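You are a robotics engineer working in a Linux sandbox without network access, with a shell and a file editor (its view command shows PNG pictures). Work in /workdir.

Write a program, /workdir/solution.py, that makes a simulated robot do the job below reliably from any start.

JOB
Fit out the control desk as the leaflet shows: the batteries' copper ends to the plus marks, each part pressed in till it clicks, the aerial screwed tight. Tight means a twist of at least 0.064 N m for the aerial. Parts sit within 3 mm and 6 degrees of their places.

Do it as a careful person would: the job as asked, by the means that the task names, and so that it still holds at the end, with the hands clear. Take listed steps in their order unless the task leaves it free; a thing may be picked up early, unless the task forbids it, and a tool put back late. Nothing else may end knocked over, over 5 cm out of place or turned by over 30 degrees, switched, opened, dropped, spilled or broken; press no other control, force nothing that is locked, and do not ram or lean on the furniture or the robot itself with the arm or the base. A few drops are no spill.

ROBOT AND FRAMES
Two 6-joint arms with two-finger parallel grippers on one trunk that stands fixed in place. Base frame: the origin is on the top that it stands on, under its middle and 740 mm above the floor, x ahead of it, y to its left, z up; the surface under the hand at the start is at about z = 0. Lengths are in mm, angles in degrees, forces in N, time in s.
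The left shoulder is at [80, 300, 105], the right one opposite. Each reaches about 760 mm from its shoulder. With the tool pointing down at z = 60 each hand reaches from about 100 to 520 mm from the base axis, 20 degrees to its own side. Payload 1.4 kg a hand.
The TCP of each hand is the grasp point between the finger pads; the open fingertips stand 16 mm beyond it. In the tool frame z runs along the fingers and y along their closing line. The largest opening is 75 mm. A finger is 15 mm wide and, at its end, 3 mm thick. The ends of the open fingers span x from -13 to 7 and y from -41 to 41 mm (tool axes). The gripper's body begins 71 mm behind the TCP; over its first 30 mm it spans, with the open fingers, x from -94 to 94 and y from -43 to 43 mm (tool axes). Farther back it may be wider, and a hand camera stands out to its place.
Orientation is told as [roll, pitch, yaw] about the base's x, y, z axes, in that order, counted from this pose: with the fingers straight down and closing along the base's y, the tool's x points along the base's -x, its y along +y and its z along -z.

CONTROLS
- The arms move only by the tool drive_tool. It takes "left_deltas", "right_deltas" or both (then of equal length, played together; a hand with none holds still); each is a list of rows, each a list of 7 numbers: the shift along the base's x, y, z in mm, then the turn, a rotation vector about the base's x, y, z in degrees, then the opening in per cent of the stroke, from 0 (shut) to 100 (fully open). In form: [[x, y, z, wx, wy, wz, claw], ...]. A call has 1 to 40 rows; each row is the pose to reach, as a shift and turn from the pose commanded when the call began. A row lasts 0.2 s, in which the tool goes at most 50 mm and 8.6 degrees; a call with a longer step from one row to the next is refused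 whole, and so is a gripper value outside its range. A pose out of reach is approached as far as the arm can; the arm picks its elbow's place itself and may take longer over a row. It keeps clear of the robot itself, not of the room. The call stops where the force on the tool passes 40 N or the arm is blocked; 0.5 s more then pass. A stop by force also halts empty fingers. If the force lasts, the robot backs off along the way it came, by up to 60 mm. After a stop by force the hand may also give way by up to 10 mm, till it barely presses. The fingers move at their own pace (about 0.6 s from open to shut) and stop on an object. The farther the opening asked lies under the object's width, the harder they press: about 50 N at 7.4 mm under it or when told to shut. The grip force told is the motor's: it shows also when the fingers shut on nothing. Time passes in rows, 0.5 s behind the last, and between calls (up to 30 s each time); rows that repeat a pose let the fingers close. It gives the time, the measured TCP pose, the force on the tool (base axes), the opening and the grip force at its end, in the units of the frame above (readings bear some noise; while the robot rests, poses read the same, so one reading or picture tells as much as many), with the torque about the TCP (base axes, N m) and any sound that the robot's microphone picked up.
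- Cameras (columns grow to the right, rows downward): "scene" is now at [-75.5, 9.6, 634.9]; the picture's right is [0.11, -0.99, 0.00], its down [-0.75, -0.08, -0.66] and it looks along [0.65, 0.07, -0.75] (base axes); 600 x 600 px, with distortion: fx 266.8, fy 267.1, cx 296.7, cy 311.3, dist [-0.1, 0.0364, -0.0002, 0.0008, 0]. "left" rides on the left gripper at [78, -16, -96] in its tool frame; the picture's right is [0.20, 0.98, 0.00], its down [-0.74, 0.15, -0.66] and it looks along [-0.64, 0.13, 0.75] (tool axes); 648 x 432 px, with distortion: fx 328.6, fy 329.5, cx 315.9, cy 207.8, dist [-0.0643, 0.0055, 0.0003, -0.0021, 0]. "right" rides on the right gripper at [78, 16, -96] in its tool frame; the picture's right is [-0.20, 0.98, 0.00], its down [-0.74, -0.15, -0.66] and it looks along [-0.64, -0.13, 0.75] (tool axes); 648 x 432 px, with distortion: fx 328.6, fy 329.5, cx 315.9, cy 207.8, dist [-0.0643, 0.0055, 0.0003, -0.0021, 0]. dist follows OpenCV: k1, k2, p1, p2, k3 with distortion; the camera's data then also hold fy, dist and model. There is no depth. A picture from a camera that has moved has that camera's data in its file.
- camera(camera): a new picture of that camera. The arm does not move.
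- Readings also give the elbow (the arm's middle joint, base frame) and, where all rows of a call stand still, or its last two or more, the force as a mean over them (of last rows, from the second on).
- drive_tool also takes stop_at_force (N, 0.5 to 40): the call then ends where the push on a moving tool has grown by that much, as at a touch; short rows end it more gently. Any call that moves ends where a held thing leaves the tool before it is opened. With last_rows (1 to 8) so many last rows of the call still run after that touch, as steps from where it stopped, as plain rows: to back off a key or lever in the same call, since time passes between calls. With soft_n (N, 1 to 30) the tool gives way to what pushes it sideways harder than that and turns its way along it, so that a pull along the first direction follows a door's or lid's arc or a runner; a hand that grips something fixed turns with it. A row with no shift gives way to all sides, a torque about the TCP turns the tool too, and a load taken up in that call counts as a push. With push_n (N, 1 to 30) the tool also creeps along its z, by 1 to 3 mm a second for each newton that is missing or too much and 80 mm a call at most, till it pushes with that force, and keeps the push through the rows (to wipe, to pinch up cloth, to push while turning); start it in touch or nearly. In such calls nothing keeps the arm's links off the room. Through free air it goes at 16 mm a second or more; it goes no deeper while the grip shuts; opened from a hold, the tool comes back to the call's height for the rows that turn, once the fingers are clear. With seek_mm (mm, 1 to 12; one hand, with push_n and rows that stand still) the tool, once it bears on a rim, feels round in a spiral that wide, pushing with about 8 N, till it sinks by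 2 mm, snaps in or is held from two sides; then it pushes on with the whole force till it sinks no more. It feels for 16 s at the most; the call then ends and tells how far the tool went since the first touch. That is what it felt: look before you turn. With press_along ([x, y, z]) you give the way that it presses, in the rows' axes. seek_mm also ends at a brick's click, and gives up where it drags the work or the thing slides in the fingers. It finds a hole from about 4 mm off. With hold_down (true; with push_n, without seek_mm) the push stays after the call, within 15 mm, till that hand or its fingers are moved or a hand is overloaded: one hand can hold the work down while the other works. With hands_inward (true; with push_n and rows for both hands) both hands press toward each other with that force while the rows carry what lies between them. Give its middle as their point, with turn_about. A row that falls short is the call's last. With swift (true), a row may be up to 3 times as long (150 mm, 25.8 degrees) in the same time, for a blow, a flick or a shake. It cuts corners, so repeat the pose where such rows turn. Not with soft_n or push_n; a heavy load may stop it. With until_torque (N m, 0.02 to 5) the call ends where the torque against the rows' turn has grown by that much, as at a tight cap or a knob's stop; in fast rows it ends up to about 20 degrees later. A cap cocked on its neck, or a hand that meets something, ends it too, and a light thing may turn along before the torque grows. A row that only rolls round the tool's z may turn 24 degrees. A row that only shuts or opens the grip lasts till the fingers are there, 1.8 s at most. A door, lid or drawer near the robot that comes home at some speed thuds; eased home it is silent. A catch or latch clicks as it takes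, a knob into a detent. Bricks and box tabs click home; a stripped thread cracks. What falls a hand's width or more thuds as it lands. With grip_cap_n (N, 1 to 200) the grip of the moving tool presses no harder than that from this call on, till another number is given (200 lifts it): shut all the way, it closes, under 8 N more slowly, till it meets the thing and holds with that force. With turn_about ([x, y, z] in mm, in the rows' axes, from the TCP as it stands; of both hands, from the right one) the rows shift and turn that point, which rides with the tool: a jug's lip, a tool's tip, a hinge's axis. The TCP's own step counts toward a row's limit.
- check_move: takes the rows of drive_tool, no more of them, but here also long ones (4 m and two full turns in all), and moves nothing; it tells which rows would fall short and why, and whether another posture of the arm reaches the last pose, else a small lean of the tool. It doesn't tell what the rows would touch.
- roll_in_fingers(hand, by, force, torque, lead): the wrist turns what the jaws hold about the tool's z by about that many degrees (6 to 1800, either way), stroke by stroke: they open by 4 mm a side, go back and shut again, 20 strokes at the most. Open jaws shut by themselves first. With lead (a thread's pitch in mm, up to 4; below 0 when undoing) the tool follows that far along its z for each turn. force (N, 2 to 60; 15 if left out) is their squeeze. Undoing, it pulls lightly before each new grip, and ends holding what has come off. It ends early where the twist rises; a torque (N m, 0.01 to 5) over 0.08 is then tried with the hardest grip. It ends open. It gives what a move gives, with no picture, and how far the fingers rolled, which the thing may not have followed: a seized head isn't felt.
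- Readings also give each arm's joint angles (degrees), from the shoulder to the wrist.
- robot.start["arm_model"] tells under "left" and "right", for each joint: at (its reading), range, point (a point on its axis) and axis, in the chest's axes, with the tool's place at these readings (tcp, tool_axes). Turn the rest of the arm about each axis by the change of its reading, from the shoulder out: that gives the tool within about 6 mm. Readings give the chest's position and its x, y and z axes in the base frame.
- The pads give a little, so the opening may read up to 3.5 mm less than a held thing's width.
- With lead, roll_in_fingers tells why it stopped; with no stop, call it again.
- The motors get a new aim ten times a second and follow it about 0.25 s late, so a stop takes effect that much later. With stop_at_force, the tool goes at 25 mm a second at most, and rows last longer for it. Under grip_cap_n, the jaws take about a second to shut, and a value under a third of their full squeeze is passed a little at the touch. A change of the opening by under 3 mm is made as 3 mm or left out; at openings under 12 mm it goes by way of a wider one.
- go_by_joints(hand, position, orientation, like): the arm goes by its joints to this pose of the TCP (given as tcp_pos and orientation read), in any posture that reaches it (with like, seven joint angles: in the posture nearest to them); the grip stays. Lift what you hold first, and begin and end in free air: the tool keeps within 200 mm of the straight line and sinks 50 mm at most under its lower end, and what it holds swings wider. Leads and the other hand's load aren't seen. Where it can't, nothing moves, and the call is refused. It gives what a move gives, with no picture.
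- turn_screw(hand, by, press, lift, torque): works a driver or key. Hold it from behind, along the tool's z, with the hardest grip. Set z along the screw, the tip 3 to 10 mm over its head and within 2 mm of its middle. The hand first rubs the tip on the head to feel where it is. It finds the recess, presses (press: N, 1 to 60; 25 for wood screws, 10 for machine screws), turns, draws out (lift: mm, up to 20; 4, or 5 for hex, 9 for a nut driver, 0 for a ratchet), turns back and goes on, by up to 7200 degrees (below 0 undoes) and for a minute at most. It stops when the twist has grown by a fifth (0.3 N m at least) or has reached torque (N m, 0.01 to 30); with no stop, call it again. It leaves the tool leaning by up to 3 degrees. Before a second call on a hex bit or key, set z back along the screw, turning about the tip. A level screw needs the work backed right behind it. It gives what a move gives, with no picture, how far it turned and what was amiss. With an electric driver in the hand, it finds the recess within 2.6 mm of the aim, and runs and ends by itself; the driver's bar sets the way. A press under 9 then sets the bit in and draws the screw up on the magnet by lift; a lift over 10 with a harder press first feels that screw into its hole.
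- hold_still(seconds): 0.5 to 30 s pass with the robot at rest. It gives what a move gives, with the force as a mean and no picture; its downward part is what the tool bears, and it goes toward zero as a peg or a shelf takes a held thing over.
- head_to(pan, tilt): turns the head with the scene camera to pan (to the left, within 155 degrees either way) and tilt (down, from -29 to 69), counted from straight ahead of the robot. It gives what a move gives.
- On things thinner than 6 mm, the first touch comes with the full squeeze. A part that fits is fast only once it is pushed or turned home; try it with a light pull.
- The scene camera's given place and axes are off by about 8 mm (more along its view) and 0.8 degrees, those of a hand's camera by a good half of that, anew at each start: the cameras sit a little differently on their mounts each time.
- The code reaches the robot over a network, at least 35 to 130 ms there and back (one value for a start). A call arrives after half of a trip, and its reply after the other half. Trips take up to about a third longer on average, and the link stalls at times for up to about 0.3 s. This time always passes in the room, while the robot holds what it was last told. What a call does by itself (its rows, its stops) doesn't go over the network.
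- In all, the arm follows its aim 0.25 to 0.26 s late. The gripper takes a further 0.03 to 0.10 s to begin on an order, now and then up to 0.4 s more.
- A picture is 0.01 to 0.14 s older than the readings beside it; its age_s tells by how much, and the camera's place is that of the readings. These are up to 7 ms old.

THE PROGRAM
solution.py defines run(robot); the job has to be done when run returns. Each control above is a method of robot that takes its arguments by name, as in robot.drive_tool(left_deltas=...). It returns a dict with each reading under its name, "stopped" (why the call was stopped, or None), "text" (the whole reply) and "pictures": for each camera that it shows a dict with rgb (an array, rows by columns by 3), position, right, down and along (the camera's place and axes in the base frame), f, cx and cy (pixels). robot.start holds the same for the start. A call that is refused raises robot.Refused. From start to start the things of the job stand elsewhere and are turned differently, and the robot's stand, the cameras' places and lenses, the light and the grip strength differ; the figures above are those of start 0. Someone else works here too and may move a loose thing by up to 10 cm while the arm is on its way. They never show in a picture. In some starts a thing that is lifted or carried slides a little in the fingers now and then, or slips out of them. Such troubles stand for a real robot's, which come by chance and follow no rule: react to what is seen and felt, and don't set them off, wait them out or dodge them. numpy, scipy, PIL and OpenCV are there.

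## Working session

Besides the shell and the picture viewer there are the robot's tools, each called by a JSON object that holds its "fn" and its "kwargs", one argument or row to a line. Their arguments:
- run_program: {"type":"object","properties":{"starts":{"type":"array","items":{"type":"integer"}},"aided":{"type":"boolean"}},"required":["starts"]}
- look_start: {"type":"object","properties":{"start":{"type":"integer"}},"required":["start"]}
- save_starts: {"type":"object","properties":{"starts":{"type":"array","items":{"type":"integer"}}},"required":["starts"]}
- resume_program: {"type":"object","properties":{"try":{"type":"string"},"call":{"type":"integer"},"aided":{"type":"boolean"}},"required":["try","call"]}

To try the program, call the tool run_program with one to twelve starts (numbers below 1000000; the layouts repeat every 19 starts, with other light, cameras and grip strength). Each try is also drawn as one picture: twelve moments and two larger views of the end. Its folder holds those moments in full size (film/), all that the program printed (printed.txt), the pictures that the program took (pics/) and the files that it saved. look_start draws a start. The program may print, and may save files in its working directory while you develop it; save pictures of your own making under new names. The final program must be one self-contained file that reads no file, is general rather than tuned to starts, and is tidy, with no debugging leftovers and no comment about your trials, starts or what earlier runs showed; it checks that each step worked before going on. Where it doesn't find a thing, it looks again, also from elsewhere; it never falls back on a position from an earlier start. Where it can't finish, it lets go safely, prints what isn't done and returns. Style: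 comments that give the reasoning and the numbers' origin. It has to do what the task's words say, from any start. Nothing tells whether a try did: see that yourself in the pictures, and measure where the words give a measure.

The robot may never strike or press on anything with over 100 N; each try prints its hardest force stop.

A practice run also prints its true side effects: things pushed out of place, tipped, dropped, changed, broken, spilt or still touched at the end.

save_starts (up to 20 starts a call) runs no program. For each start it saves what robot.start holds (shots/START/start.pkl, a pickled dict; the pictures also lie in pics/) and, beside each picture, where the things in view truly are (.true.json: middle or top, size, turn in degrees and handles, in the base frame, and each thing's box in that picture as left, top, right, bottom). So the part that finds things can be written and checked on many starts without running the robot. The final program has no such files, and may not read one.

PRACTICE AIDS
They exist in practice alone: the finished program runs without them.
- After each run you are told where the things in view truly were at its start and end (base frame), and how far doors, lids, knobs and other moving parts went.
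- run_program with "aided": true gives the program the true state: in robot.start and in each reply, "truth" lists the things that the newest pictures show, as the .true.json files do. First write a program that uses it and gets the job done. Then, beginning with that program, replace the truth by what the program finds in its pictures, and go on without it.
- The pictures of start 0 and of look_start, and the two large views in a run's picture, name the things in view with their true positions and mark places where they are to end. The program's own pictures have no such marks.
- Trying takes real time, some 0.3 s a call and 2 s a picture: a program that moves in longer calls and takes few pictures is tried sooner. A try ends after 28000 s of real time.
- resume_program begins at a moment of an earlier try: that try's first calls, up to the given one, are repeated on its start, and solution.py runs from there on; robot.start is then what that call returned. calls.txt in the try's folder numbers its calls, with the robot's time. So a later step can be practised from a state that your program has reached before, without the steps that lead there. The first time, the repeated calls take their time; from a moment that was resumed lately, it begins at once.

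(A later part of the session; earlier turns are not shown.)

```bash
cd /workdir && cat src/45_desk.py src/46_room.py src/48_finding.py
```

```text
# ---------------------------------------------------------------------------
# The control desk. Its frame: the middle of its top face, x toward KEY and PITCH,
# y toward the row of sockets. Sizes were measured from hand-camera pictures.
# ---------------------------------------------------------------------------

BOARD_TOP = 9.0
DESK_HEIGHT = 38.0
DESK_TOP = BOARD_TOP + DESK_HEIGHT
DESK_HALF = (117.0, 67.0)
BAY, BAY_HALF, BAY_FLOOR = (0.0, -18.0), (59.0, 39.0), -22.0
CRADLES = [(x, y) for y in (-1.0, -35.0) for x in (-28.0, 28.0)]
STICK_POCKETS = [(-89.0, -18.0), (89.0, -18.0)]
AERIAL_STUD, RADIO_POCKET, TRIM_SHAFT, KEY_HOLE = (-90.0, 44.0), (-32.0, 44.0), (34.0, 44.0), (88.0, 44.0)
DESK_BODY = [block((-117, 117), (-67, 67), (2 - DESK_HEIGHT, -0.5), "pale")]

DESK_BULK = [box(np.eye(4), x, y, (-DESK_HEIGHT, top)) for x, y, top in (
    ((-117, -59), (-67, 67), 0), ((59, 117), (-67, 67), 0), ((-59, 59), (-67, -57), 0), ((-59, 59), (21, 67), 0),
    ((-59, 59), (-57, 21), BAY_FLOOR))] + [drum(shift(*TRIM_SHAFT), 4, (0, 14)), drum(shift(*AERIAL_STUD), 4, (0, 11))]


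class DeskOutline:
    """The desk's rims and printed marks."""

    def __init__(self):
        self.bay_covered = False
        self.top = Edges.joined(
            [Edges.rectangle((*centre, 0), (16, 16), "darker", 3.0) for centre in STICK_POCKETS]
            + [Edges.rectangle((*RADIO_POCKET, 0), (22, 11), "darker", 3.0),
               Edges.circle((*KEY_HOLE, 0), 9.3, "red", 24),
               Edges.rectangle((0, 0, 0), DESK_HALF, "any", 6.0, 7.0)])
        self.bay = Edges.rectangle((*BAY, 0), BAY_HALF, "darker", 4.0)
        self.marks = Edges.joined([Edges.rectangle((*centre, -21.7), (22.9, 5.86), "darker", 4.0) for centre in CRADLES])

    def edges(self, eye):
        if self.bay_covered:
            return self.top
        points = self.marks.points
        at_rim = points + (eye - points) * (-points[:, 2] / (eye[2] - points[:, 2]))[:, None]
        return Edges.joined([self.top, self.bay, self.marks[(abs(at_rim[:, :2] - BAY) < np.array(BAY_HALF) - 1).all(1)]])


def desk_pose(x, y, yaw):
    return shift(x, y, DESK_TOP) @ rot_z(yaw)


def desk_from_above(view, board):
    """The desk's rough (x, y, yaw) in a wide picture, by its pale top with the bay in it, and a score."""
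    def template(local):
        beyond = (abs(local) - DESK_HALF).max(1)
        top = (beyond < 0) & (abs(local - BAY) > BAY_HALF).any(1)
        return np.where(top, 1.0, np.where(beyond < 0, -0.2, -0.7 * (beyond < 16)))

    # The search ends short of the board's far edge, as the leaflet behind it is pale too.
    pose, score = match_plan(view, view.like("pale"), board @ shift(z=DESK_HEIGHT), ((-230, 130), (-310, 310)),
                             template, np.arange(0, 360, 4.0))
    # The outline looks the same turned by half a turn; the rims inside tell the two apart.
    pose = desk_pose(*pose[:2, 3], heading(pose[:2, 0]))
    fits = [fit(DeskOutline(), pose @ rot_z(flip), [view], [10, 10, 0.1, 0.1, 0.1, 4], (3, 2, 1.5)) for flip in (0, 180)]
    pose = max(fits, key=lambda f: f.count).pose
    return np.array([*pose[:2, 3], heading(pose[:2, 0])]), score


def search_desk(model, view, pose, span, turn):
    """Fits the desk in a hand's picture where it may be off by span mm and turn degrees."""
    points, _, normals, _ = view.edges_of(model, pose)
    points, normals = points[::2] - pose[:3, 3], normals[::2]
    across = np.arange(-span, span + 0.1, 3.0)
    shifts = np.stack(grid(across, across, [-8.0, 0.0, 8.0]), 1)
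    field, starts = edge_field(view, 2.5), []
    for yaw in np.arange(-turn, turn + 0.1, 2.5):
        scores = edge_scores(view, field, view.project(apply(rot_z(yaw), points) + pose[:3, 3] + shifts[:, None]), normals)
        starts += [(scores[k], np.r_[shifts[k], 0, 0, yaw]) for k in np.argsort(-scores)[:3]]
    starts.sort(key=lambda s: -s[0])
    return max((fit(model, nudged(pose, step), [view], [10, 10, 10, 4, 4, 4], (10, 7, 4, 3, 2)) for _, step in starts[:6]),
               key=lambda f: f.count)


def desk_balance(view, desk):
    """The gains that make the desk's bare top grey in this camera."""
    pixels = view.project(apply(desk, np.c_[(*grid(np.arange(-110, 111, 10.0), (-62, 26, 62)), np.zeros(69))]))
    return neutralising(view.lookup(view.picture["rgb"], pixels[view.shows(pixels)]))


def plus_evidence(view, desk):
    """For each cradle, how much more copper-coloured its printed battery is at the +x end than at the other."""
    x, y = grid(np.arange(9.0, 22.0, 1.5), (-4.5, -3, 3, 4.5))  # beside the white signs
    eye, evidence = apply(inverse(desk), [view.eye])[0], []
    for cradle in CRADLES:
        points = np.array([np.c_[end * x, y, np.zeros(len(x))] for end in (1, -1)]) + (*cradle, BAY_FLOOR)
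        at_rim = points + (eye - points) * (-BAY_FLOOR / (eye[2] - BAY_FLOOR))
        pixels = view.project(apply(desk, points))
        copper = view.lookup(np.maximum(view.like("copper"), view.like("orange")), pixels)
        copper *= view.shows(pixels) & (abs(at_rim[..., :2] - BAY) < BAY_HALF).all(-1)
        evidence.append(copper[0].mean() - copper[1].mean())
    return np.array(evidence)


class Calibration:
    """A Kalman filter for where the hands truly are, fed by their views of the desk.

    The tool's true pose differs from the read one mainly by a steady offset of each joint,
    plus a small shift of the arm's base. The desk's (x, y, yaw) is estimated along with them.
    """

    SLOTS = {"left": slice(0, 9), "right": slice(9, 18)}
    DESK = slice(18, 21)

    def __init__(self):
        self.state = np.zeros(21)
        self.cover = np.diag(np.square([1, 1, 1, 2.5, 2.5, 2.5, 4, 4, 2] * 2 + [1, 1, 1]))

    @property
    def desk(self):
        return desk_pose(*self.state[self.DESK])

    def doubt_desk(self, mm, degrees, guess=None):
        if guess is not None:
            self.state[self.DESK] = guess
        self.cover[self.DESK, self.DESK] += np.diag(np.square([mm, mm, degrees]))

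    def tool(self, hand, q, state=None):
        """The true tool pose at the read joint angles q."""
        own = (self.state if state is None else state)[self.SLOTS[hand]]
        return shift(*own[6:]) @ forward(hand, q + own[:6])

    def joints(self, hand, tool):
        """The joint angles that are read when the tool truly is at this pose."""
        own = self.state[self.SLOTS[hand]]
        return solve(hand, shift(*-own[6:]) @ tool) - own[:6]

    def learn(self, hand, q, seen):
        """Takes in the desk as fitted in a picture that was placed by the present calibration."""
        tool = self.tool(hand, q)

        def miss(state):
            return gap(tool @ inverse(self.tool(hand, q, state)) @ desk_pose(*state[self.DESK]), seen.pose)

        # Steady offsets explain the readings to about 0.6 mm and 0.15 degrees.
        noise = np.linalg.inv(seen.information + 1e-3 * np.eye(6)) + np.diag(np.square([0.7] * 3 + [0.17] * 3))
        state = self.state
        for _ in range(2):
            now = miss(state)
            slope = np.stack([(now - miss(state + 0.01 * e)) / 0.01 for e in np.eye(21)], 1)
            expected = slope @ self.cover @ slope.T + noise
            innovation = now + slope @ (state - self.state)
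            gain = self.cover @ slope.T @ np.linalg.inv(expected)
            state = self.state + gain @ innovation
        surprise = innovation @ np.linalg.solve(expected, innovation)
        self.state, self.cover = state, self.cover - gain @ slope @ self.cover
        return surprise


# ---------------------------------------------------------------------------
# What stands round the desk: the board with its holders, and the leaflet.
# Both frames have x away from the robot.
# ---------------------------------------------------------------------------

BOARD_HALF = (150.0, 310.0)
LEVEL = [8, 8, 2, 0.3, 0.3, 2]  # how far a fit may move a big thing that stands level
PLUG_STAND = (-108.0, -250.0)
BOARD_SLAB = box(np.eye(4), (-150, 150), (-310, 310), (-BOARD_TOP, 0))
STAND_BLOCK = box(shift(*PLUG_STAND), (-14, 14), (-16, 16), (0, 14))
STAND_BODY = [block((-122, -94), (-266, -234), (0, 13.5), "any")]
BATTERY_PEGS = [box(shift(row + side, y), (-2, 2), (-2, 2), (0, 2.5))
                for row in (-111, -65, -19, 27) for side in (-8.3, 8.3) for y in (186, 224)]
ZONE_MARGIN = (150.0, 130.0)  # parts may have rolled or been moved this far off the board
BESIDE_BOARD = [box(np.eye(4), (-400, 400), y, (0, 100)) for y in ((-700, -430), (430, 700))]  # other people's things
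UNSEEN = box(np.eye(4), (100, 600), (-600, 600), (0, 102))  # the standing aerial is the tallest part
LEAFLET_LEAN = rot_y(30)
LEAFLET_SHEET = box(LEAFLET_LEAN, (0, 60), (-210, 210), (0, 305))
LEAFLET_BODY = [Solid(apply(LEAFLET_LEAN, list(itertools.product((1, 20), (-210, 210), (0, 305)))), "pale", 50)]


class Outline:
    """A model whose edges are the same from everywhere."""

    def __init__(self, *edges):
        self.outline = Edges.joined(edges)

    def edges(self, eye):
        return self.outline


MAT_OUTLINE = Outline(Edges.rectangle((0, 0, 0), np.array(BOARD_HALF) - 3, "mat", 8.0, 6.0))
_corners = apply(LEAFLET_LEAN, [(0, -210, 150), (0, -210, 1), (0, 210, 1), (0, 210, 150)])
LEAFLET_OUTLINE = Outline(*[Edges.line(a, b, outward, "pale", 6.0, 4.0) for a, b, outward in zip(
    _corners, _corners[1:], ((0, -1, 0), (0, 0, -1), (0, 1, 0)))])


def board_from_above(view):
    def template(local):
        beyond = (abs(local) - BOARD_HALF).max(1)
        return np.where(beyond < 0, 1.0, -2.0 * (beyond < 30))

    pose, score = match_plan(view, view.like("mat"), shift(z=BOARD_TOP), ((-80, 680), (-560, 560)), template, np.arange(-24, 25, 3.0))
    return fit(MAT_OUTLINE, pose, [view], LEVEL, (6, 4, 3, 2)), score


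def leaflet_from_above(view, board):
    """The leaflet stands behind the board: pale inside its foot and lower sides, not pale outside."""
    edges = LEAFLET_OUTLINE.outline[LEAFLET_OUTLINE.outline.points[:, 2] < 70][::2]
    x, y, yaw = grid(np.arange(0, 140, 5.0), np.arange(-280, 281, 8.0), np.arange(-16, 17, 4.0))
    poses = board @ shift(BOARD_HALF[0] + x, y, -BOARD_TOP) @ rot_z(yaw)
    pale = cv2.GaussianBlur(view.like("pale"), (0, 0), 1.0)
    inside, outside = (view.lookup(pale, view.project(apply(poses, edges.points + k * edges.outward))) for k in (-6, 8))
    return fit(LEAFLET_OUTLINE, poses[np.argmax((inside - outside).sum(1))], [view], LEVEL, (4, 3, 2))


# ---------------------------------------------------------------------------
# Finding a loose part: blobs of its colour, then guesses at how it lies, then edge fits
# ---------------------------------------------------------------------------


def ground_height(board, points):
    on_board = (abs(apply(inverse(board), points.reshape(-1, 3))[:, :2]) < BOARD_HALF).all(1)
    return BOARD_TOP * on_board.reshape(points.shape[:-1])


def come_to_rest(kind, pose, board):
    """Lowers a part that lies level onto the table or the board, or tips it over the board's edge."""
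    points = apply(pose, np.concatenate([solid.samples[::2, 0] for solid in kind.shape.solids]))
    middle = apply(pose, [kind.middle])[0]
    lip = apply(kind.rests[0], kind.shape.corners)[:, 2].min()
    tips = [STILL]
    if np.ptp(ground_height(board, points)) > 0:
        tips += [rot_z(way) @ rot_y(angle) @ rot_z(-way) for angle in range(2, 22, 2)
                 for way in heading(pose[:2, 0]) + np.array((0, 180) if kind is BATTERY else SQUARE)]
    tips = shift(*middle) @ np.array(tips) @ shift(*-middle)
    tipped = apply(tips, points)
    lift = (ground_height(board, tipped) + lip - tipped[..., 2]).max(1)
    return shift(z=lift.min()) @ tips[lift.argmin()] @ pose


def colour_match(view, kind, poses):
    """For each pose, how well the picture has the part's colours where they would be."""
    matches = []
    for colour in dict(kind.fill):
        pixels = view.project(apply(poses, np.concatenate([points for own, points in kind.fill if own == colour])))
        shown = view.shows(pixels)
        matches.append(((view.lookup(view.like(colour), pixels) * shown).sum(-1) + 0.5) / (shown.sum(-1) + 1))
    return np.mean(matches, 0)


# The word on the radio's top, a millimetre to each character.
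RADIO_LABEL = ("#####....#....####...#...###..",
               "##.##...###...##.##..#..##.##.",
               "#...##..###...#...#######...##",
               "#####..#####..#...#######...##",
               "#####..#####..#...####.##...##",
               "#..##..##..#####.##..#..##.##.",
               "#...#..#...#..####...#...###..")


def label_match(view, pose):
    """The correlation of the picture with the word on the radio's top; 0 if that face doesn't show."""
    ink = np.array([[letter == "#" for letter in row] for row in RADIO_LABEL], float)
    y, x = grid(np.arange(3, -4, -1), np.arange(-14.5, 15))
    points = np.c_[x, y, np.full(len(x), 34)]
    shown = view.sees(apply(pose, points))
    if unit(view.eye - apply(pose, points).mean(0)) @ pose[:3, 2] < 0.2 or shown.mean() < 0.5:
        return 0.0
    slips = shift(*grid(*[np.arange(-2, 2.1, 0.5)] * 2))  # the pose may be that far off
    rgb = view.lookup(view.rgb, view.project(apply(pose @ slips, points[shown])))
    return np.corrcoef(ink.ravel()[shown], rgb[..., 0] / (rgb[..., 2] + 0.02))[0, 1:].max()


def right_way_round(view, pose):
    """The radio's outline is nearly the same four ways round; the word on its top tells them apart."""
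    fits = [fit_loose(view, RADIO, pose @ shift(z=17) @ turn @ shift(z=-17), 4.0)
            for turn in (STILL, rot_x(180), rot_y(180), rot_z(180))]
    matches = [label_match(view, each.pose) for each in fits]
    if max(matches) > 0.5:
        return [fits[np.argmax(matches)]]
    for each in fits:  # a bare end face is the underside; with neither end in view it stays in doubt
        facing = unit(view.eye - apply(each.pose, [RADIO.middle])[0]) @ each.pose[:3, 2]
        legible = norm(view.eye - pose[:3, 3]) < 260 and each.pose[2, 2] > -0.5
        each.score *= np.interp(facing * legible, [-0.45, -0.25, 0.25, 0.45], [0.85, 0.55, 0.55, 0.3])
    return fits


def judged(view, kind, found):
    """Adds a score of 0..1 to a fit: edges found and colours met, less where much of the part is hidden."""
    seen = view.sees(apply(found.pose, kind.skin)).mean()
    found.score = found.share * min(1.0, colour_match(view, kind, found.pose) / 0.75) * ramp(seen, 0.1, 0.6)
    found.view = view
    return found


def fit_loose(view, kind, pose, reach=5.0):
    """Fits a part that rests on something. reach: how many mm it may be off."""
    tipped = min(angle_between(pose[2, :3], rest[2, :3]) for rest in kind.rests) > 1.5
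    lean = 4.0 if tipped else 1.0
    pixels = max(3.0, reach * view.focal[0] / norm(pose[:3, 3] - view.eye))
    return judged(view, kind, fit(kind.shape, pose, [view], [10, 10, 2.5, lean, lean, 15], (pixels, pixels / 2 + 1, 2.5, 2)))


def blobs(view, kind):
    """The pixels of each patch of the part's colour that has about the right size."""
    mask = (view.like(kind.colour) > 0.45) & (view.blocked == 0)
    mask = cv2.morphologyEx(mask.astype(np.uint8), cv2.MORPH_CLOSE, np.ones((5, 5), np.uint8))
    for outline in cv2.findContours(mask, cv2.RETR_EXTERNAL, cv2.CHAIN_APPROX_SIMPLE)[0]:
        area, pixels = cv2.contourArea(outline), outline[:, 0].astype(float)
        if area > 6:
            spot = view.on_plane([pixels.mean(0)], 20.0)
            distance = norm(spot[0] - view.eye)
            full = np.prod(np.sort(np.ptp(kind.mark, axis=0))[1:]) * (view.focal[0] / distance) ** 2
            if 0.1 * full < area < 3.5 * full and distance < 900:
                yield pixels


COMPASS = rot_z(np.arange(0, 360, 30))[:, :2, 0]


def guesses(view, kind, blob, rest, board):
    """The likeliest poses of a part that lies so, if the blob is its mark."""
    reach = (blob @ COMPASS.T).max(0)
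    middle = 2 * reach @ COMPASS / len(COMPASS)
    ray = view.rays([middle])[0]
    poses = rot_z(np.arange(0, 360, 10)) @ rest
    marks = apply(poses, [(kind.mark.min(0) + kind.mark.max(0)) / 2])[:, 0]
    ground = ground_height(board, view.on_plane([middle], marks[0, 2] + BOARD_TOP / 2))[0]
    poses[:, :3, 3] += view.eye + ray * (marks[:, 2:] + ground - view.eye[2]) / ray[2] - marks
    misfit = abs((view.project(apply(poses, kind.mark)) @ COMPASS.T).max(1) - reach).mean(1) / np.ptp(blob, axis=0).mean()
    match = colour_match(view, kind, poses) - misfit
    peaks = np.flatnonzero((match >= np.roll(match, 1)) & (match >= np.roll(match, -1)) & (match > 0.35))
    for pose in poses[peaks[np.argsort(-match[peaks])][:3 if kind is RADIO else 1]]:
        rested = come_to_rest(kind, pose, board)
        yield shift(*ray[:2] * (rested - pose)[2, 3] / ray[2]) @ rested


def find_loose(view, kind, board, wanted):
    """Fits for the parts of this kind that lie on the board or the table, at places for which wanted() holds."""
    if kind is COVER:
        return find_cover(view, board, wanted)
    found = []
    for blob in blobs(view, kind):
        if not wanted(view.on_plane([blob.mean(0)] * 3, np.array([10.0, 35.0, 60.0]))).any():
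            continue
        fits = []
        for order, rest in enumerate(kind.rests):
            for pose in guesses(view, kind, blob, rest, board):
                if wanted(apply(pose, [kind.middle]))[0]:
                    fits.append(fit_loose(view, kind, pose))
                    fits[-1].score *= 1.0 if order < 2 else 0.9  # the odd ways only come of a fall
        if not fits:
            continue
        best = max(fits, key=lambda f: f.score * f.count**0.3)
        if kind is RADIO:
            fits = right_way_round(view, best.pose)
        elif kind is JOYSTICK and best.pose[2, 2] > 0.9:  # its round cap says nothing of its turn
            fits += [fit_loose(view, kind, best.pose @ rot_z(turn)) for turn in (22, 45, 68)]
        found.append(max(fits, key=lambda f: f.score * f.count**0.3))
    return found


def find_cover(view, board, wanted):
    """The cover is nearly the mat's colour, so its guesses come from its outline."""
    rim = Edges.rectangle((0, 0, 9), (62, 42), "any", 12.0)
    plate = np.c_[(*grid((-45, -15, 15, 45), (-28, 28)), np.full(8, 9))]
    x, y = grid(np.arange(40, 560, 6.0), np.arange(-520, 520, 6.0))
    spots = np.c_[x, y, np.full(len(x), BOARD_TOP)]
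    spots = spots[view.sees(spots + 20 * UP) & wanted(spots) & (norm(spots - view.eye) < 520)]
    slate = cv2.blur(view.like("slate"), (9, 9))
    spots = spots[view.lookup(slate, view.project(spots + 15 * UP)) > 0.25]
    if not len(spots):
        return []
    field, starts = edge_field(view, 2.0), []
    for turn in rot_z(np.arange(0, 180, 5)):
        points = apply(turn, rim.points) + spots[:, None]
        pixels = view.project(points)
        along = unit(view.project(points + apply(turn, rim.along)) - pixels)
        scores = edge_scores(view, field, pixels, along[..., ::-1] * [1, -1])
        scores *= view.lookup(slate, view.project(apply(turn, plate) + spots[:, None])).mean(1) + 0.3
        starts.append((scores.max(), shift(*spots[scores.argmax()]) @ turn))
    starts.sort(key=lambda start: -start[0])
    fits = [fit_loose(view, COVER, rested, 7.0) for _, pose in starts[:3] for rested in (pose, come_to_rest(COVER, pose, board))]
    return [max(fits, key=lambda f: f.score)]
```

```bash
cd /workdir && cat src/50_space.py src/55_arm.py src/60_bench.py
```

```text
# ---------------------------------------------------------------------------
# Keeping clear: the arm is a set of spheres (x, y, z, radius), all else is boxes and drums
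# ---------------------------------------------------------------------------

FAR = 40.0  # clearances are only told apart up to here

# One finger, with y counted from its pad: points on its skin near the tip, spheres farther up.
FINGER_SPHERES = np.array(
    [(x, y, z, 0.0) for z, back, thick in ((16, -4.2, 2.7), (7, -12, 4.3), (-2, -19.5, 5.9), (-12, -28, 7.6))
     for x in (FRONT, (FRONT + back) / 2, back) for y in (0, thick)]
    + [(x, r, z, r + 2) for z, back, r in ((-24, -40, 6.5), (-37, -52, 9.0), (-52, -66, 12.0))
       for x in np.linspace(FRONT - r, back + r, 3)])
BODY_SPHERES = np.array(
    [(x, y, -72, 18.0) for x in (-66, -36, -7) for y in (-52, -26, 0, 26, 52)]
    + [(-44, 0, z, 40.0) for z in (-105, -140, -170)] + [(25, 0, -110, 24.0)])


def carried(pose, spheres):
    centres = apply(pose, spheres[:, :3])
    return np.concatenate([centres, np.broadcast_to(spheres[:, 3:], centres.shape[:-1] + (1,))], -1)


def hand_spheres(hand, width):
    fingers = [(FINGER_SPHERES + [0, width / 2, 0, 0]) * [1, side, 1, 1] for side in (-1, 1)]
    return np.concatenate([*fingers, BODY_SPHERES, [(86, -17 * SIDE[hand], -105, 34.0)]])


def link_spheres(hand, q):
    """Spheres along the forearm and the wrist."""
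    _, elbow, pitch, _, _ = link_frames(hand, q)
    forearm = np.array([(x, 0, FOREARM[1], 38.0) for x in np.linspace(60, FOREARM[0], 5)])
    return np.concatenate([carried(elbow, forearm), carried(pitch, np.array([(40, 0, 0, 42.0), (WRIST, 0, 30, 42.0)]))], -2)


def clearance(spheres, boxes, far=FAR):
    """The least distance from a set of spheres, or from each set of a stack, to any of the boxes; far at the most."""
    flat = spheres.reshape(-1, 4)
    room, low, bottom = np.full(len(flat), float(far)), np.arange(len(flat)), flat[:, 2] - flat[:, 3]
    extents = [abs(pose[:3, :3]) @ half[[0, -2, -1]] + far for pose, half in boxes]
    for (pose, half), extent in sorted(zip(boxes, extents), key=lambda each: -each[0][0][2, 3] - each[1][2]):
        middle = pose[:3, 3]
        low = low[bottom[low] < middle[2] + extent[2]]  # the boxes come tallest first
        near = low[abs(flat[low, 1] - middle[1]) - flat[low, 3] < extent[1]]
        near = near[abs(flat[near, 0] - middle[0]) - flat[near, 3] < extent[0]]
        local = (flat[near, :3] - middle) @ pose[:3, :3]
        beyond = (abs(local) if len(half) == 3 else np.c_[norm(local[:, :2]), abs(local[:, 2])]) - half
        distance = norm(np.maximum(beyond, 0)) + np.minimum(beyond.max(1), 0) - flat[near, 3]
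        room[near] = np.minimum(room[near], distance)
    return room.reshape(spheres.shape[:-1]).min(-1)


def arm_boxes(hand, q):
    """Boxes round an arm that stands still."""
    shoulder, elbow, pitch, yaw, tool = link_frames(hand, q)
    return [box(shoulder, (-45, 45), (-50, 50), (0, UPPER_ARM + 45)), box(elbow, (0, 280), (-45, 45), (-20, 100)),
            box(pitch, (0, 115), (-45, 45), (-45, 70)), box(tool, (-90, 115), (-70, 70), (-170, TIP))]


def own_clearance(hand, q):
    """How far the hand is from where the robot would refuse to bring it nearer to its own
    upper arm or base. The sizes are fitted to the answers of check_move, good to about 10 mm."""
    shoulder, *_, tool = link_frames(hand, q)
    balls = carried(inverse(shoulder) @ tool, np.array([(-27, 0, -76, 93.0), (72, -17 * SIDE[hand], -123, 60), (0, 0, 0, 50)]))
    upper_arm = balls[..., :3] - np.clip(balls[..., :3], (11, 0, 9), (11, 0, UPPER_ARM))
    from_base = apply(shoulder, balls[..., :3]) - BASE[hand]
    base = from_base - np.clip(from_base, (0, 0, 0), (0, 0, 78))
    return (np.minimum(norm(upper_arm), norm(base) - 20) - balls[..., 3]).min(-1)


TABLE = box(np.eye(4), (-300, 900), (-900, 900), (-100, 0))
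CAMERA_POLE = drum(np.eye(4), 45, (0, 700))
BASE_PLATES = [box(shift(*foot), (-37, 37), (-100, 100), (0, 10)) for foot in BASE.values()]


# ---------------------------------------------------------------------------
# Moving one arm. Poses handed to an Arm are true ones; it turns them into readings.
# ---------------------------------------------------------------------------

ROW_MM, ROW_DEGREES = 42.0, 8.0  # a little under what one row may do
JOINT_STIFFNESS = np.array([80.0, 140.0, 70.0, 10.0, 10.0, 10.0])  # N m / rad, from pressing on a firm top


def poses_between(start, end, mm, degrees):
    """Evenly spaced poses on the straight way to end, the last being end."""
    step = gap(start, end)
    count = int(max(1, np.ceil(norm(step[:3]) / mm), np.ceil(norm(step[3:]) / degrees)))
    return [nudged(start, step * (k + 1) / count) for k in range(count)]


def joints_between(hand, start, end):
    """Joint angles on the straight way through joint space, one row apart."""
    probe = forward(hand, np.linspace(start, end, 9))
    turns = np.degrees(Rotation.from_matrix(probe[1:, :3, :3] @ np.swapaxes(probe[:-1, :3, :3], 1, 2)).magnitude())
    rows = 8 * max(norm(np.diff(probe[:, :3, 3], axis=0)).max() / ROW_MM, turns.max() / ROW_DEGREES)
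    return np.linspace(start, end, int(np.ceil(max(rows, abs(end - start).max() / 12, 1))) + 1)[1:]


class Setback(Exception):
    """A step didn't work out; the job goes on from whatever is seen next."""


class Arm:
    def __init__(self, robot, hand, calibration):
        self.robot, self.hand, self.calibration = robot, hand, calibration
        self.mount, self.balance = nominal_mount(hand), np.ones(3)
        self.opening = OPEN  # as asked for
        self.load = None  # the Thing in the fingers
        self.in_hand = STILL  # its pose in the tool's frame
        self.clicks = 0
        self.note(robot.start)
        self.aim = self.read  # the commanded pose, which the rows count from

    def note(self, reply):
        self.read = shift(*reply[self.hand + "_tcp_pos"])
        turn = Rotation.from_euler("xyz", reply[self.hand + "_orientation"], degrees=True)
        self.read[:3, :3] = turn.as_matrix() @ TOOL_DOWN[:3, :3]
        self.q = solve(self.hand, self.read)
        self.width = reply[self.hand + "_gripper_width"]
        self.clicks += "click" in reply.get("text", "")

    @property
    def tool(self):
        return self.calibration.tool(self.hand, self.q)

    def reading_for(self, tool):
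        reading = forward(self.hand, self.calibration.joints(self.hand, tool))
        if not np.isfinite(reading).all():
            raise Setback("a pose is out of reach")
        return reading

    def spheres(self):
        """The hand and what it holds, in the tool's frame."""
        own = hand_spheres(self.hand, max(self.width, self.opening))
        return own if self.load is None else np.r_[own, carried(self.in_hand, self.load.kind.spheres)]

    def rows(self, aims):
        return [[*map(float, gap(self.aim, aim)), 100 * self.opening / OPEN] for aim in aims]

    def play(self, aims, **options):
        """Drives through the aims, one a row."""
        while len(aims):
            rows = self.rows(aims[:40])
            # A rotation vector wraps round at half a turn, so a call ends before that.
            count = next((k for k, row in enumerate(rows) if norm(row[3:6]) > 170), len(rows))
            reply = self.robot.drive_tool(**{self.hand + "_deltas": rows[:count]}, **options)
            self.note(reply)
            self.aim, aims = aims[count - 1], aims[count:]
            if reply["stopped"] or "out of reach" in reply["text"]:
                self.aim = self.read
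                raise Setback(f"the {self.hand} arm stopped short ({reply['stopped'] or 'out of reach'})")

    def follow(self, route):
        """Drives through free air along a route of read joint angles."""
        route = [solve(self.hand, self.aim), *route]
        self.play(forward(self.hand, np.concatenate([joints_between(self.hand, a, b) for a, b in zip(route, route[1:])])))
        mm, degrees = apart(self.aim, self.read)
        if mm > 5 or degrees > 2:  # more than friction explains: an earlier stop has moved the commanded pose
            self.aim = self.read

    def straight(self, tool, mm=12.0):
        self.play(poses_between(self.aim, self.reading_for(tool), mm, 5.0))

    def ease(self, tool, steps):
        """Goes to the pose in a few short calls. Friction leaves the hand a millimetre or two
        off its command, so each call also makes up for most of the last one's miss."""
        start, way = self.read, gap(self.read, self.reading_for(tool))
        for done in range(steps):
            miss = gap(self.read, nudged(start, way * done / steps))
            self.play(poses_between(self.aim, nudged(self.aim, way / steps + 0.7 * miss), 6.0, 3.0))
        log("    ease miss", gap(self.tool, tool))  #DEV

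    def pushing(self, aim, force, point):
        """The command that makes the soft joints push straight down at point (tool frame) while the hand stays at aim."""
        q = solve(self.hand, aim)
        heights = apply(forward(self.hand, q + np.r_[np.zeros((1, 6)), 0.1 * np.eye(6)]), [point])[:, 0, 2]
        levers = np.degrees(heights[0] - heights[1:]) / 0.1 / 1000  # m
        return forward(self.hand, q + np.degrees(force * levers / JOINT_STIFFNESS))

    def grip(self, opening, **options):
        self.opening = float(np.clip(opening, 0, OPEN))
        self.play([self.aim], **options)

    def look(self):
        picture = self.robot.camera(camera=self.hand)["pictures"][self.hand]
        view = View(picture, self.tool @ self.mount, self.balance)
        cover_hand(view, self.tool, self.width)
        return view


# ---------------------------------------------------------------------------
# What is known of the bench, kept up to date from every picture
# ---------------------------------------------------------------------------

FOUND = 0.42  # least score of a fit that is believed
SURE = 0.6  # from here on it needs no second look


class Thing:
    """A loose part."""

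    def __init__(self, kind, found):
        self.kind, self.pose, self.score, self.range = kind, found.pose, 0.0, np.inf
        self.update(found)

    @property
    def place(self):
        return apply(self.pose, [self.kind.middle])[0]

    def update(self, found):
        self.pose, self.score, self.view = found.pose, max(self.score, found.score), found.view
        self.range = norm(self.place - found.view.eye)


class Bench:
    def __init__(self, picture):
        view = View(picture, None, neutralising(picture["rgb"]))
        board, board_score = board_from_above(view)
        desk, desk_score = desk_from_above(view, board.pose)
        log("scene", desk, board_score, desk_score)  #DEV
        if min(board_score, desk_score) < 0.4:
            raise Setback("the board and the desk aren't in view")
        self.board, self.leaflet = board.pose, leaflet_from_above(view, board.pose).pose
        self.calibration = Calibration()
        self.calibration.doubt_desk(15, 2, desk)  # the scene camera's place is known no better
        self.outline, self.seats, self.things = DeskOutline(), all_seats(), []
        self.plus = np.zeros(len(CRADLES))
        self.surveyed = False
        self.failures = []  # (hand, tool pose) of grasps and fits that went wrong

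    @property
    def desk(self):
        return self.calibration.desk

    def move_all(self, change):
        """The calibration has shifted the frame in which everything was placed."""
        self.board, self.leaflet = change @ self.board, change @ self.leaflet
        for thing in self.things:
            thing.pose = change @ thing.pose

    def parts(self, without=None):
        """(kind, pose) of the loose and the fitted parts."""
        return ([(thing.kind, thing.pose) for thing in self.things if thing is not without]
                + [(seat.kind, self.desk @ seat.local) for seat in self.seats if seat.filled])

    def ground(self):
        return [TABLE, *placed(self.board, [BOARD_SLAB, *BATTERY_PEGS])]

    def clutter(self, without=None):
        """All that stands on the ground, but for the desk."""
        boxes = [CAMERA_POLE, *BASE_PLATES, *placed(self.board, [STAND_BLOCK, *BESIDE_BOARD]), *placed(self.leaflet, [LEAFLET_SHEET])]
        boxes += [each for kind, pose in self.parts(without) for each in placed(pose, kind.bulk)]
        return boxes if self.surveyed else [*boxes, UNSEEN]

    def obstacles(self, without=None):
        return [TABLE, *placed(self.board, [BOARD_SLAB]), *placed(self.desk, DESK_BULK), *self.clutter(without)]

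    def blockers(self):
        return [(DESK_BODY, self.desk), (LEAFLET_BODY, self.leaflet)]

    def in_zone(self, points):
        """Which points lie where loose parts can be: on or round the board."""
        return (abs(apply(inverse(self.board), points)[:, :2]) < np.add(BOARD_HALF, ZONE_MARGIN)).all(1)

    def loose(self, kind):
        return [thing for thing in self.things if thing.kind is kind]

    def wanting(self, kind, score=0.0):
        """How many parts of this kind are neither fitted nor known this well."""
        return (sum(seat.kind is kind and not seat.filled for seat in self.seats)
                - sum(thing.score >= score for thing in self.loose(kind)))

    def doubt(self, thing):
        thing.score = min(thing.score, FOUND)

    def read_marks(self, view, desk):
        self.plus += plus_evidence(view, desk)
        for seat, evidence in zip(self.seats, self.plus):
            seat.local = shift(*seat.local[:3, 3]) @ rot_z(0 if evidence > 0 else 180)

    def absorb(self, view):
        """Follows the known things in a hand's picture, and looks for the missing ones."""
        view.blockers = self.blockers()
        self.follow_fixtures(view)
        for thing in list(self.things):
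            self.follow_thing(view, thing)
        for kind in KINDS:
            if self.wanting(kind, SURE) > 0:
                for found in find_loose(view, kind, self.board, lambda points: self.in_zone(points) & view.sees(points)):
                    if found.score > FOUND:
                        self.add(kind, found)

    def follow_fixtures(self, view):
        slight = [3, 3, 1, 0.1, 0.1, 0.5]
        board = fit(MAT_OUTLINE, self.board, [view], slight, (10, 6, 3, 2))
        view.blockers = view.blockers[:1]
        leaflet = fit(LEAFLET_OUTLINE, self.leaflet, [view], slight, (10, 6, 3, 2))
        if board.share > 0.5 and board.count > 20:
            self.board = shift(*board.pose[:2, 3], BOARD_TOP) @ rot_z(heading(board.pose[:2, 0]))
        if leaflet.share > 0.5 and leaflet.count > 20:
            self.leaflet = shift(*leaflet.pose[:2, 3]) @ rot_z(heading(leaflet.pose[:2, 0]))
        view.blockers = self.blockers()

    def follow_thing(self, view, thing):
        kind, skin = thing.kind, apply(thing.pose, thing.kind.skin)
        distance, shown = norm(thing.place - view.eye), view.sees(skin)
        if distance > 330 or shown.mean() < 0.4:
            return
        found = fit_loose(view, kind, thing.pose, 7.0)
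        if found.score > FOUND:
            if distance < max(220, thing.range):
                found.score = min(found.score, thing.score)  # following a fit doesn't settle which way round it is
                thing.update(found)
            return
        for other, pose in self.parts(thing):
            shown &= ~hidden_by(other.shape.solids, pose, skin, view.eye, 3.0)
        if shown.mean() > 0.75 and distance < 260:
            log("    doubt", kind.name, thing.place, found.score, colour_match(view, kind, thing.pose))  #DEV
            self.doubt(thing)
            if colour_match(view, kind, thing.pose) < 0.2:
                self.things.remove(thing)

    def add(self, kind, found):
        new = Thing(kind, found)
        # Two parts can't be in one place; a lying joystick looks a little like a battery.
        rivals = [thing for thing in self.things if norm(thing.place - new.place) < (22 if thing.kind is kind else 16)]
        if any(thing.score >= new.score for thing in rivals):
            return
        log("    found", kind.name, new.place, "up", new.pose[2, :3], round(found.score, 2), [t.kind.name for t in rivals])  #DEV
        self.things = [thing for thing in self.things if thing not in rivals] + [new]
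        if self.wanting(kind) < 0:  # there are no spare parts, so the weakest is a false or a stale one
            self.things.remove(min(self.loose(kind), key=lambda thing: thing.score))
```

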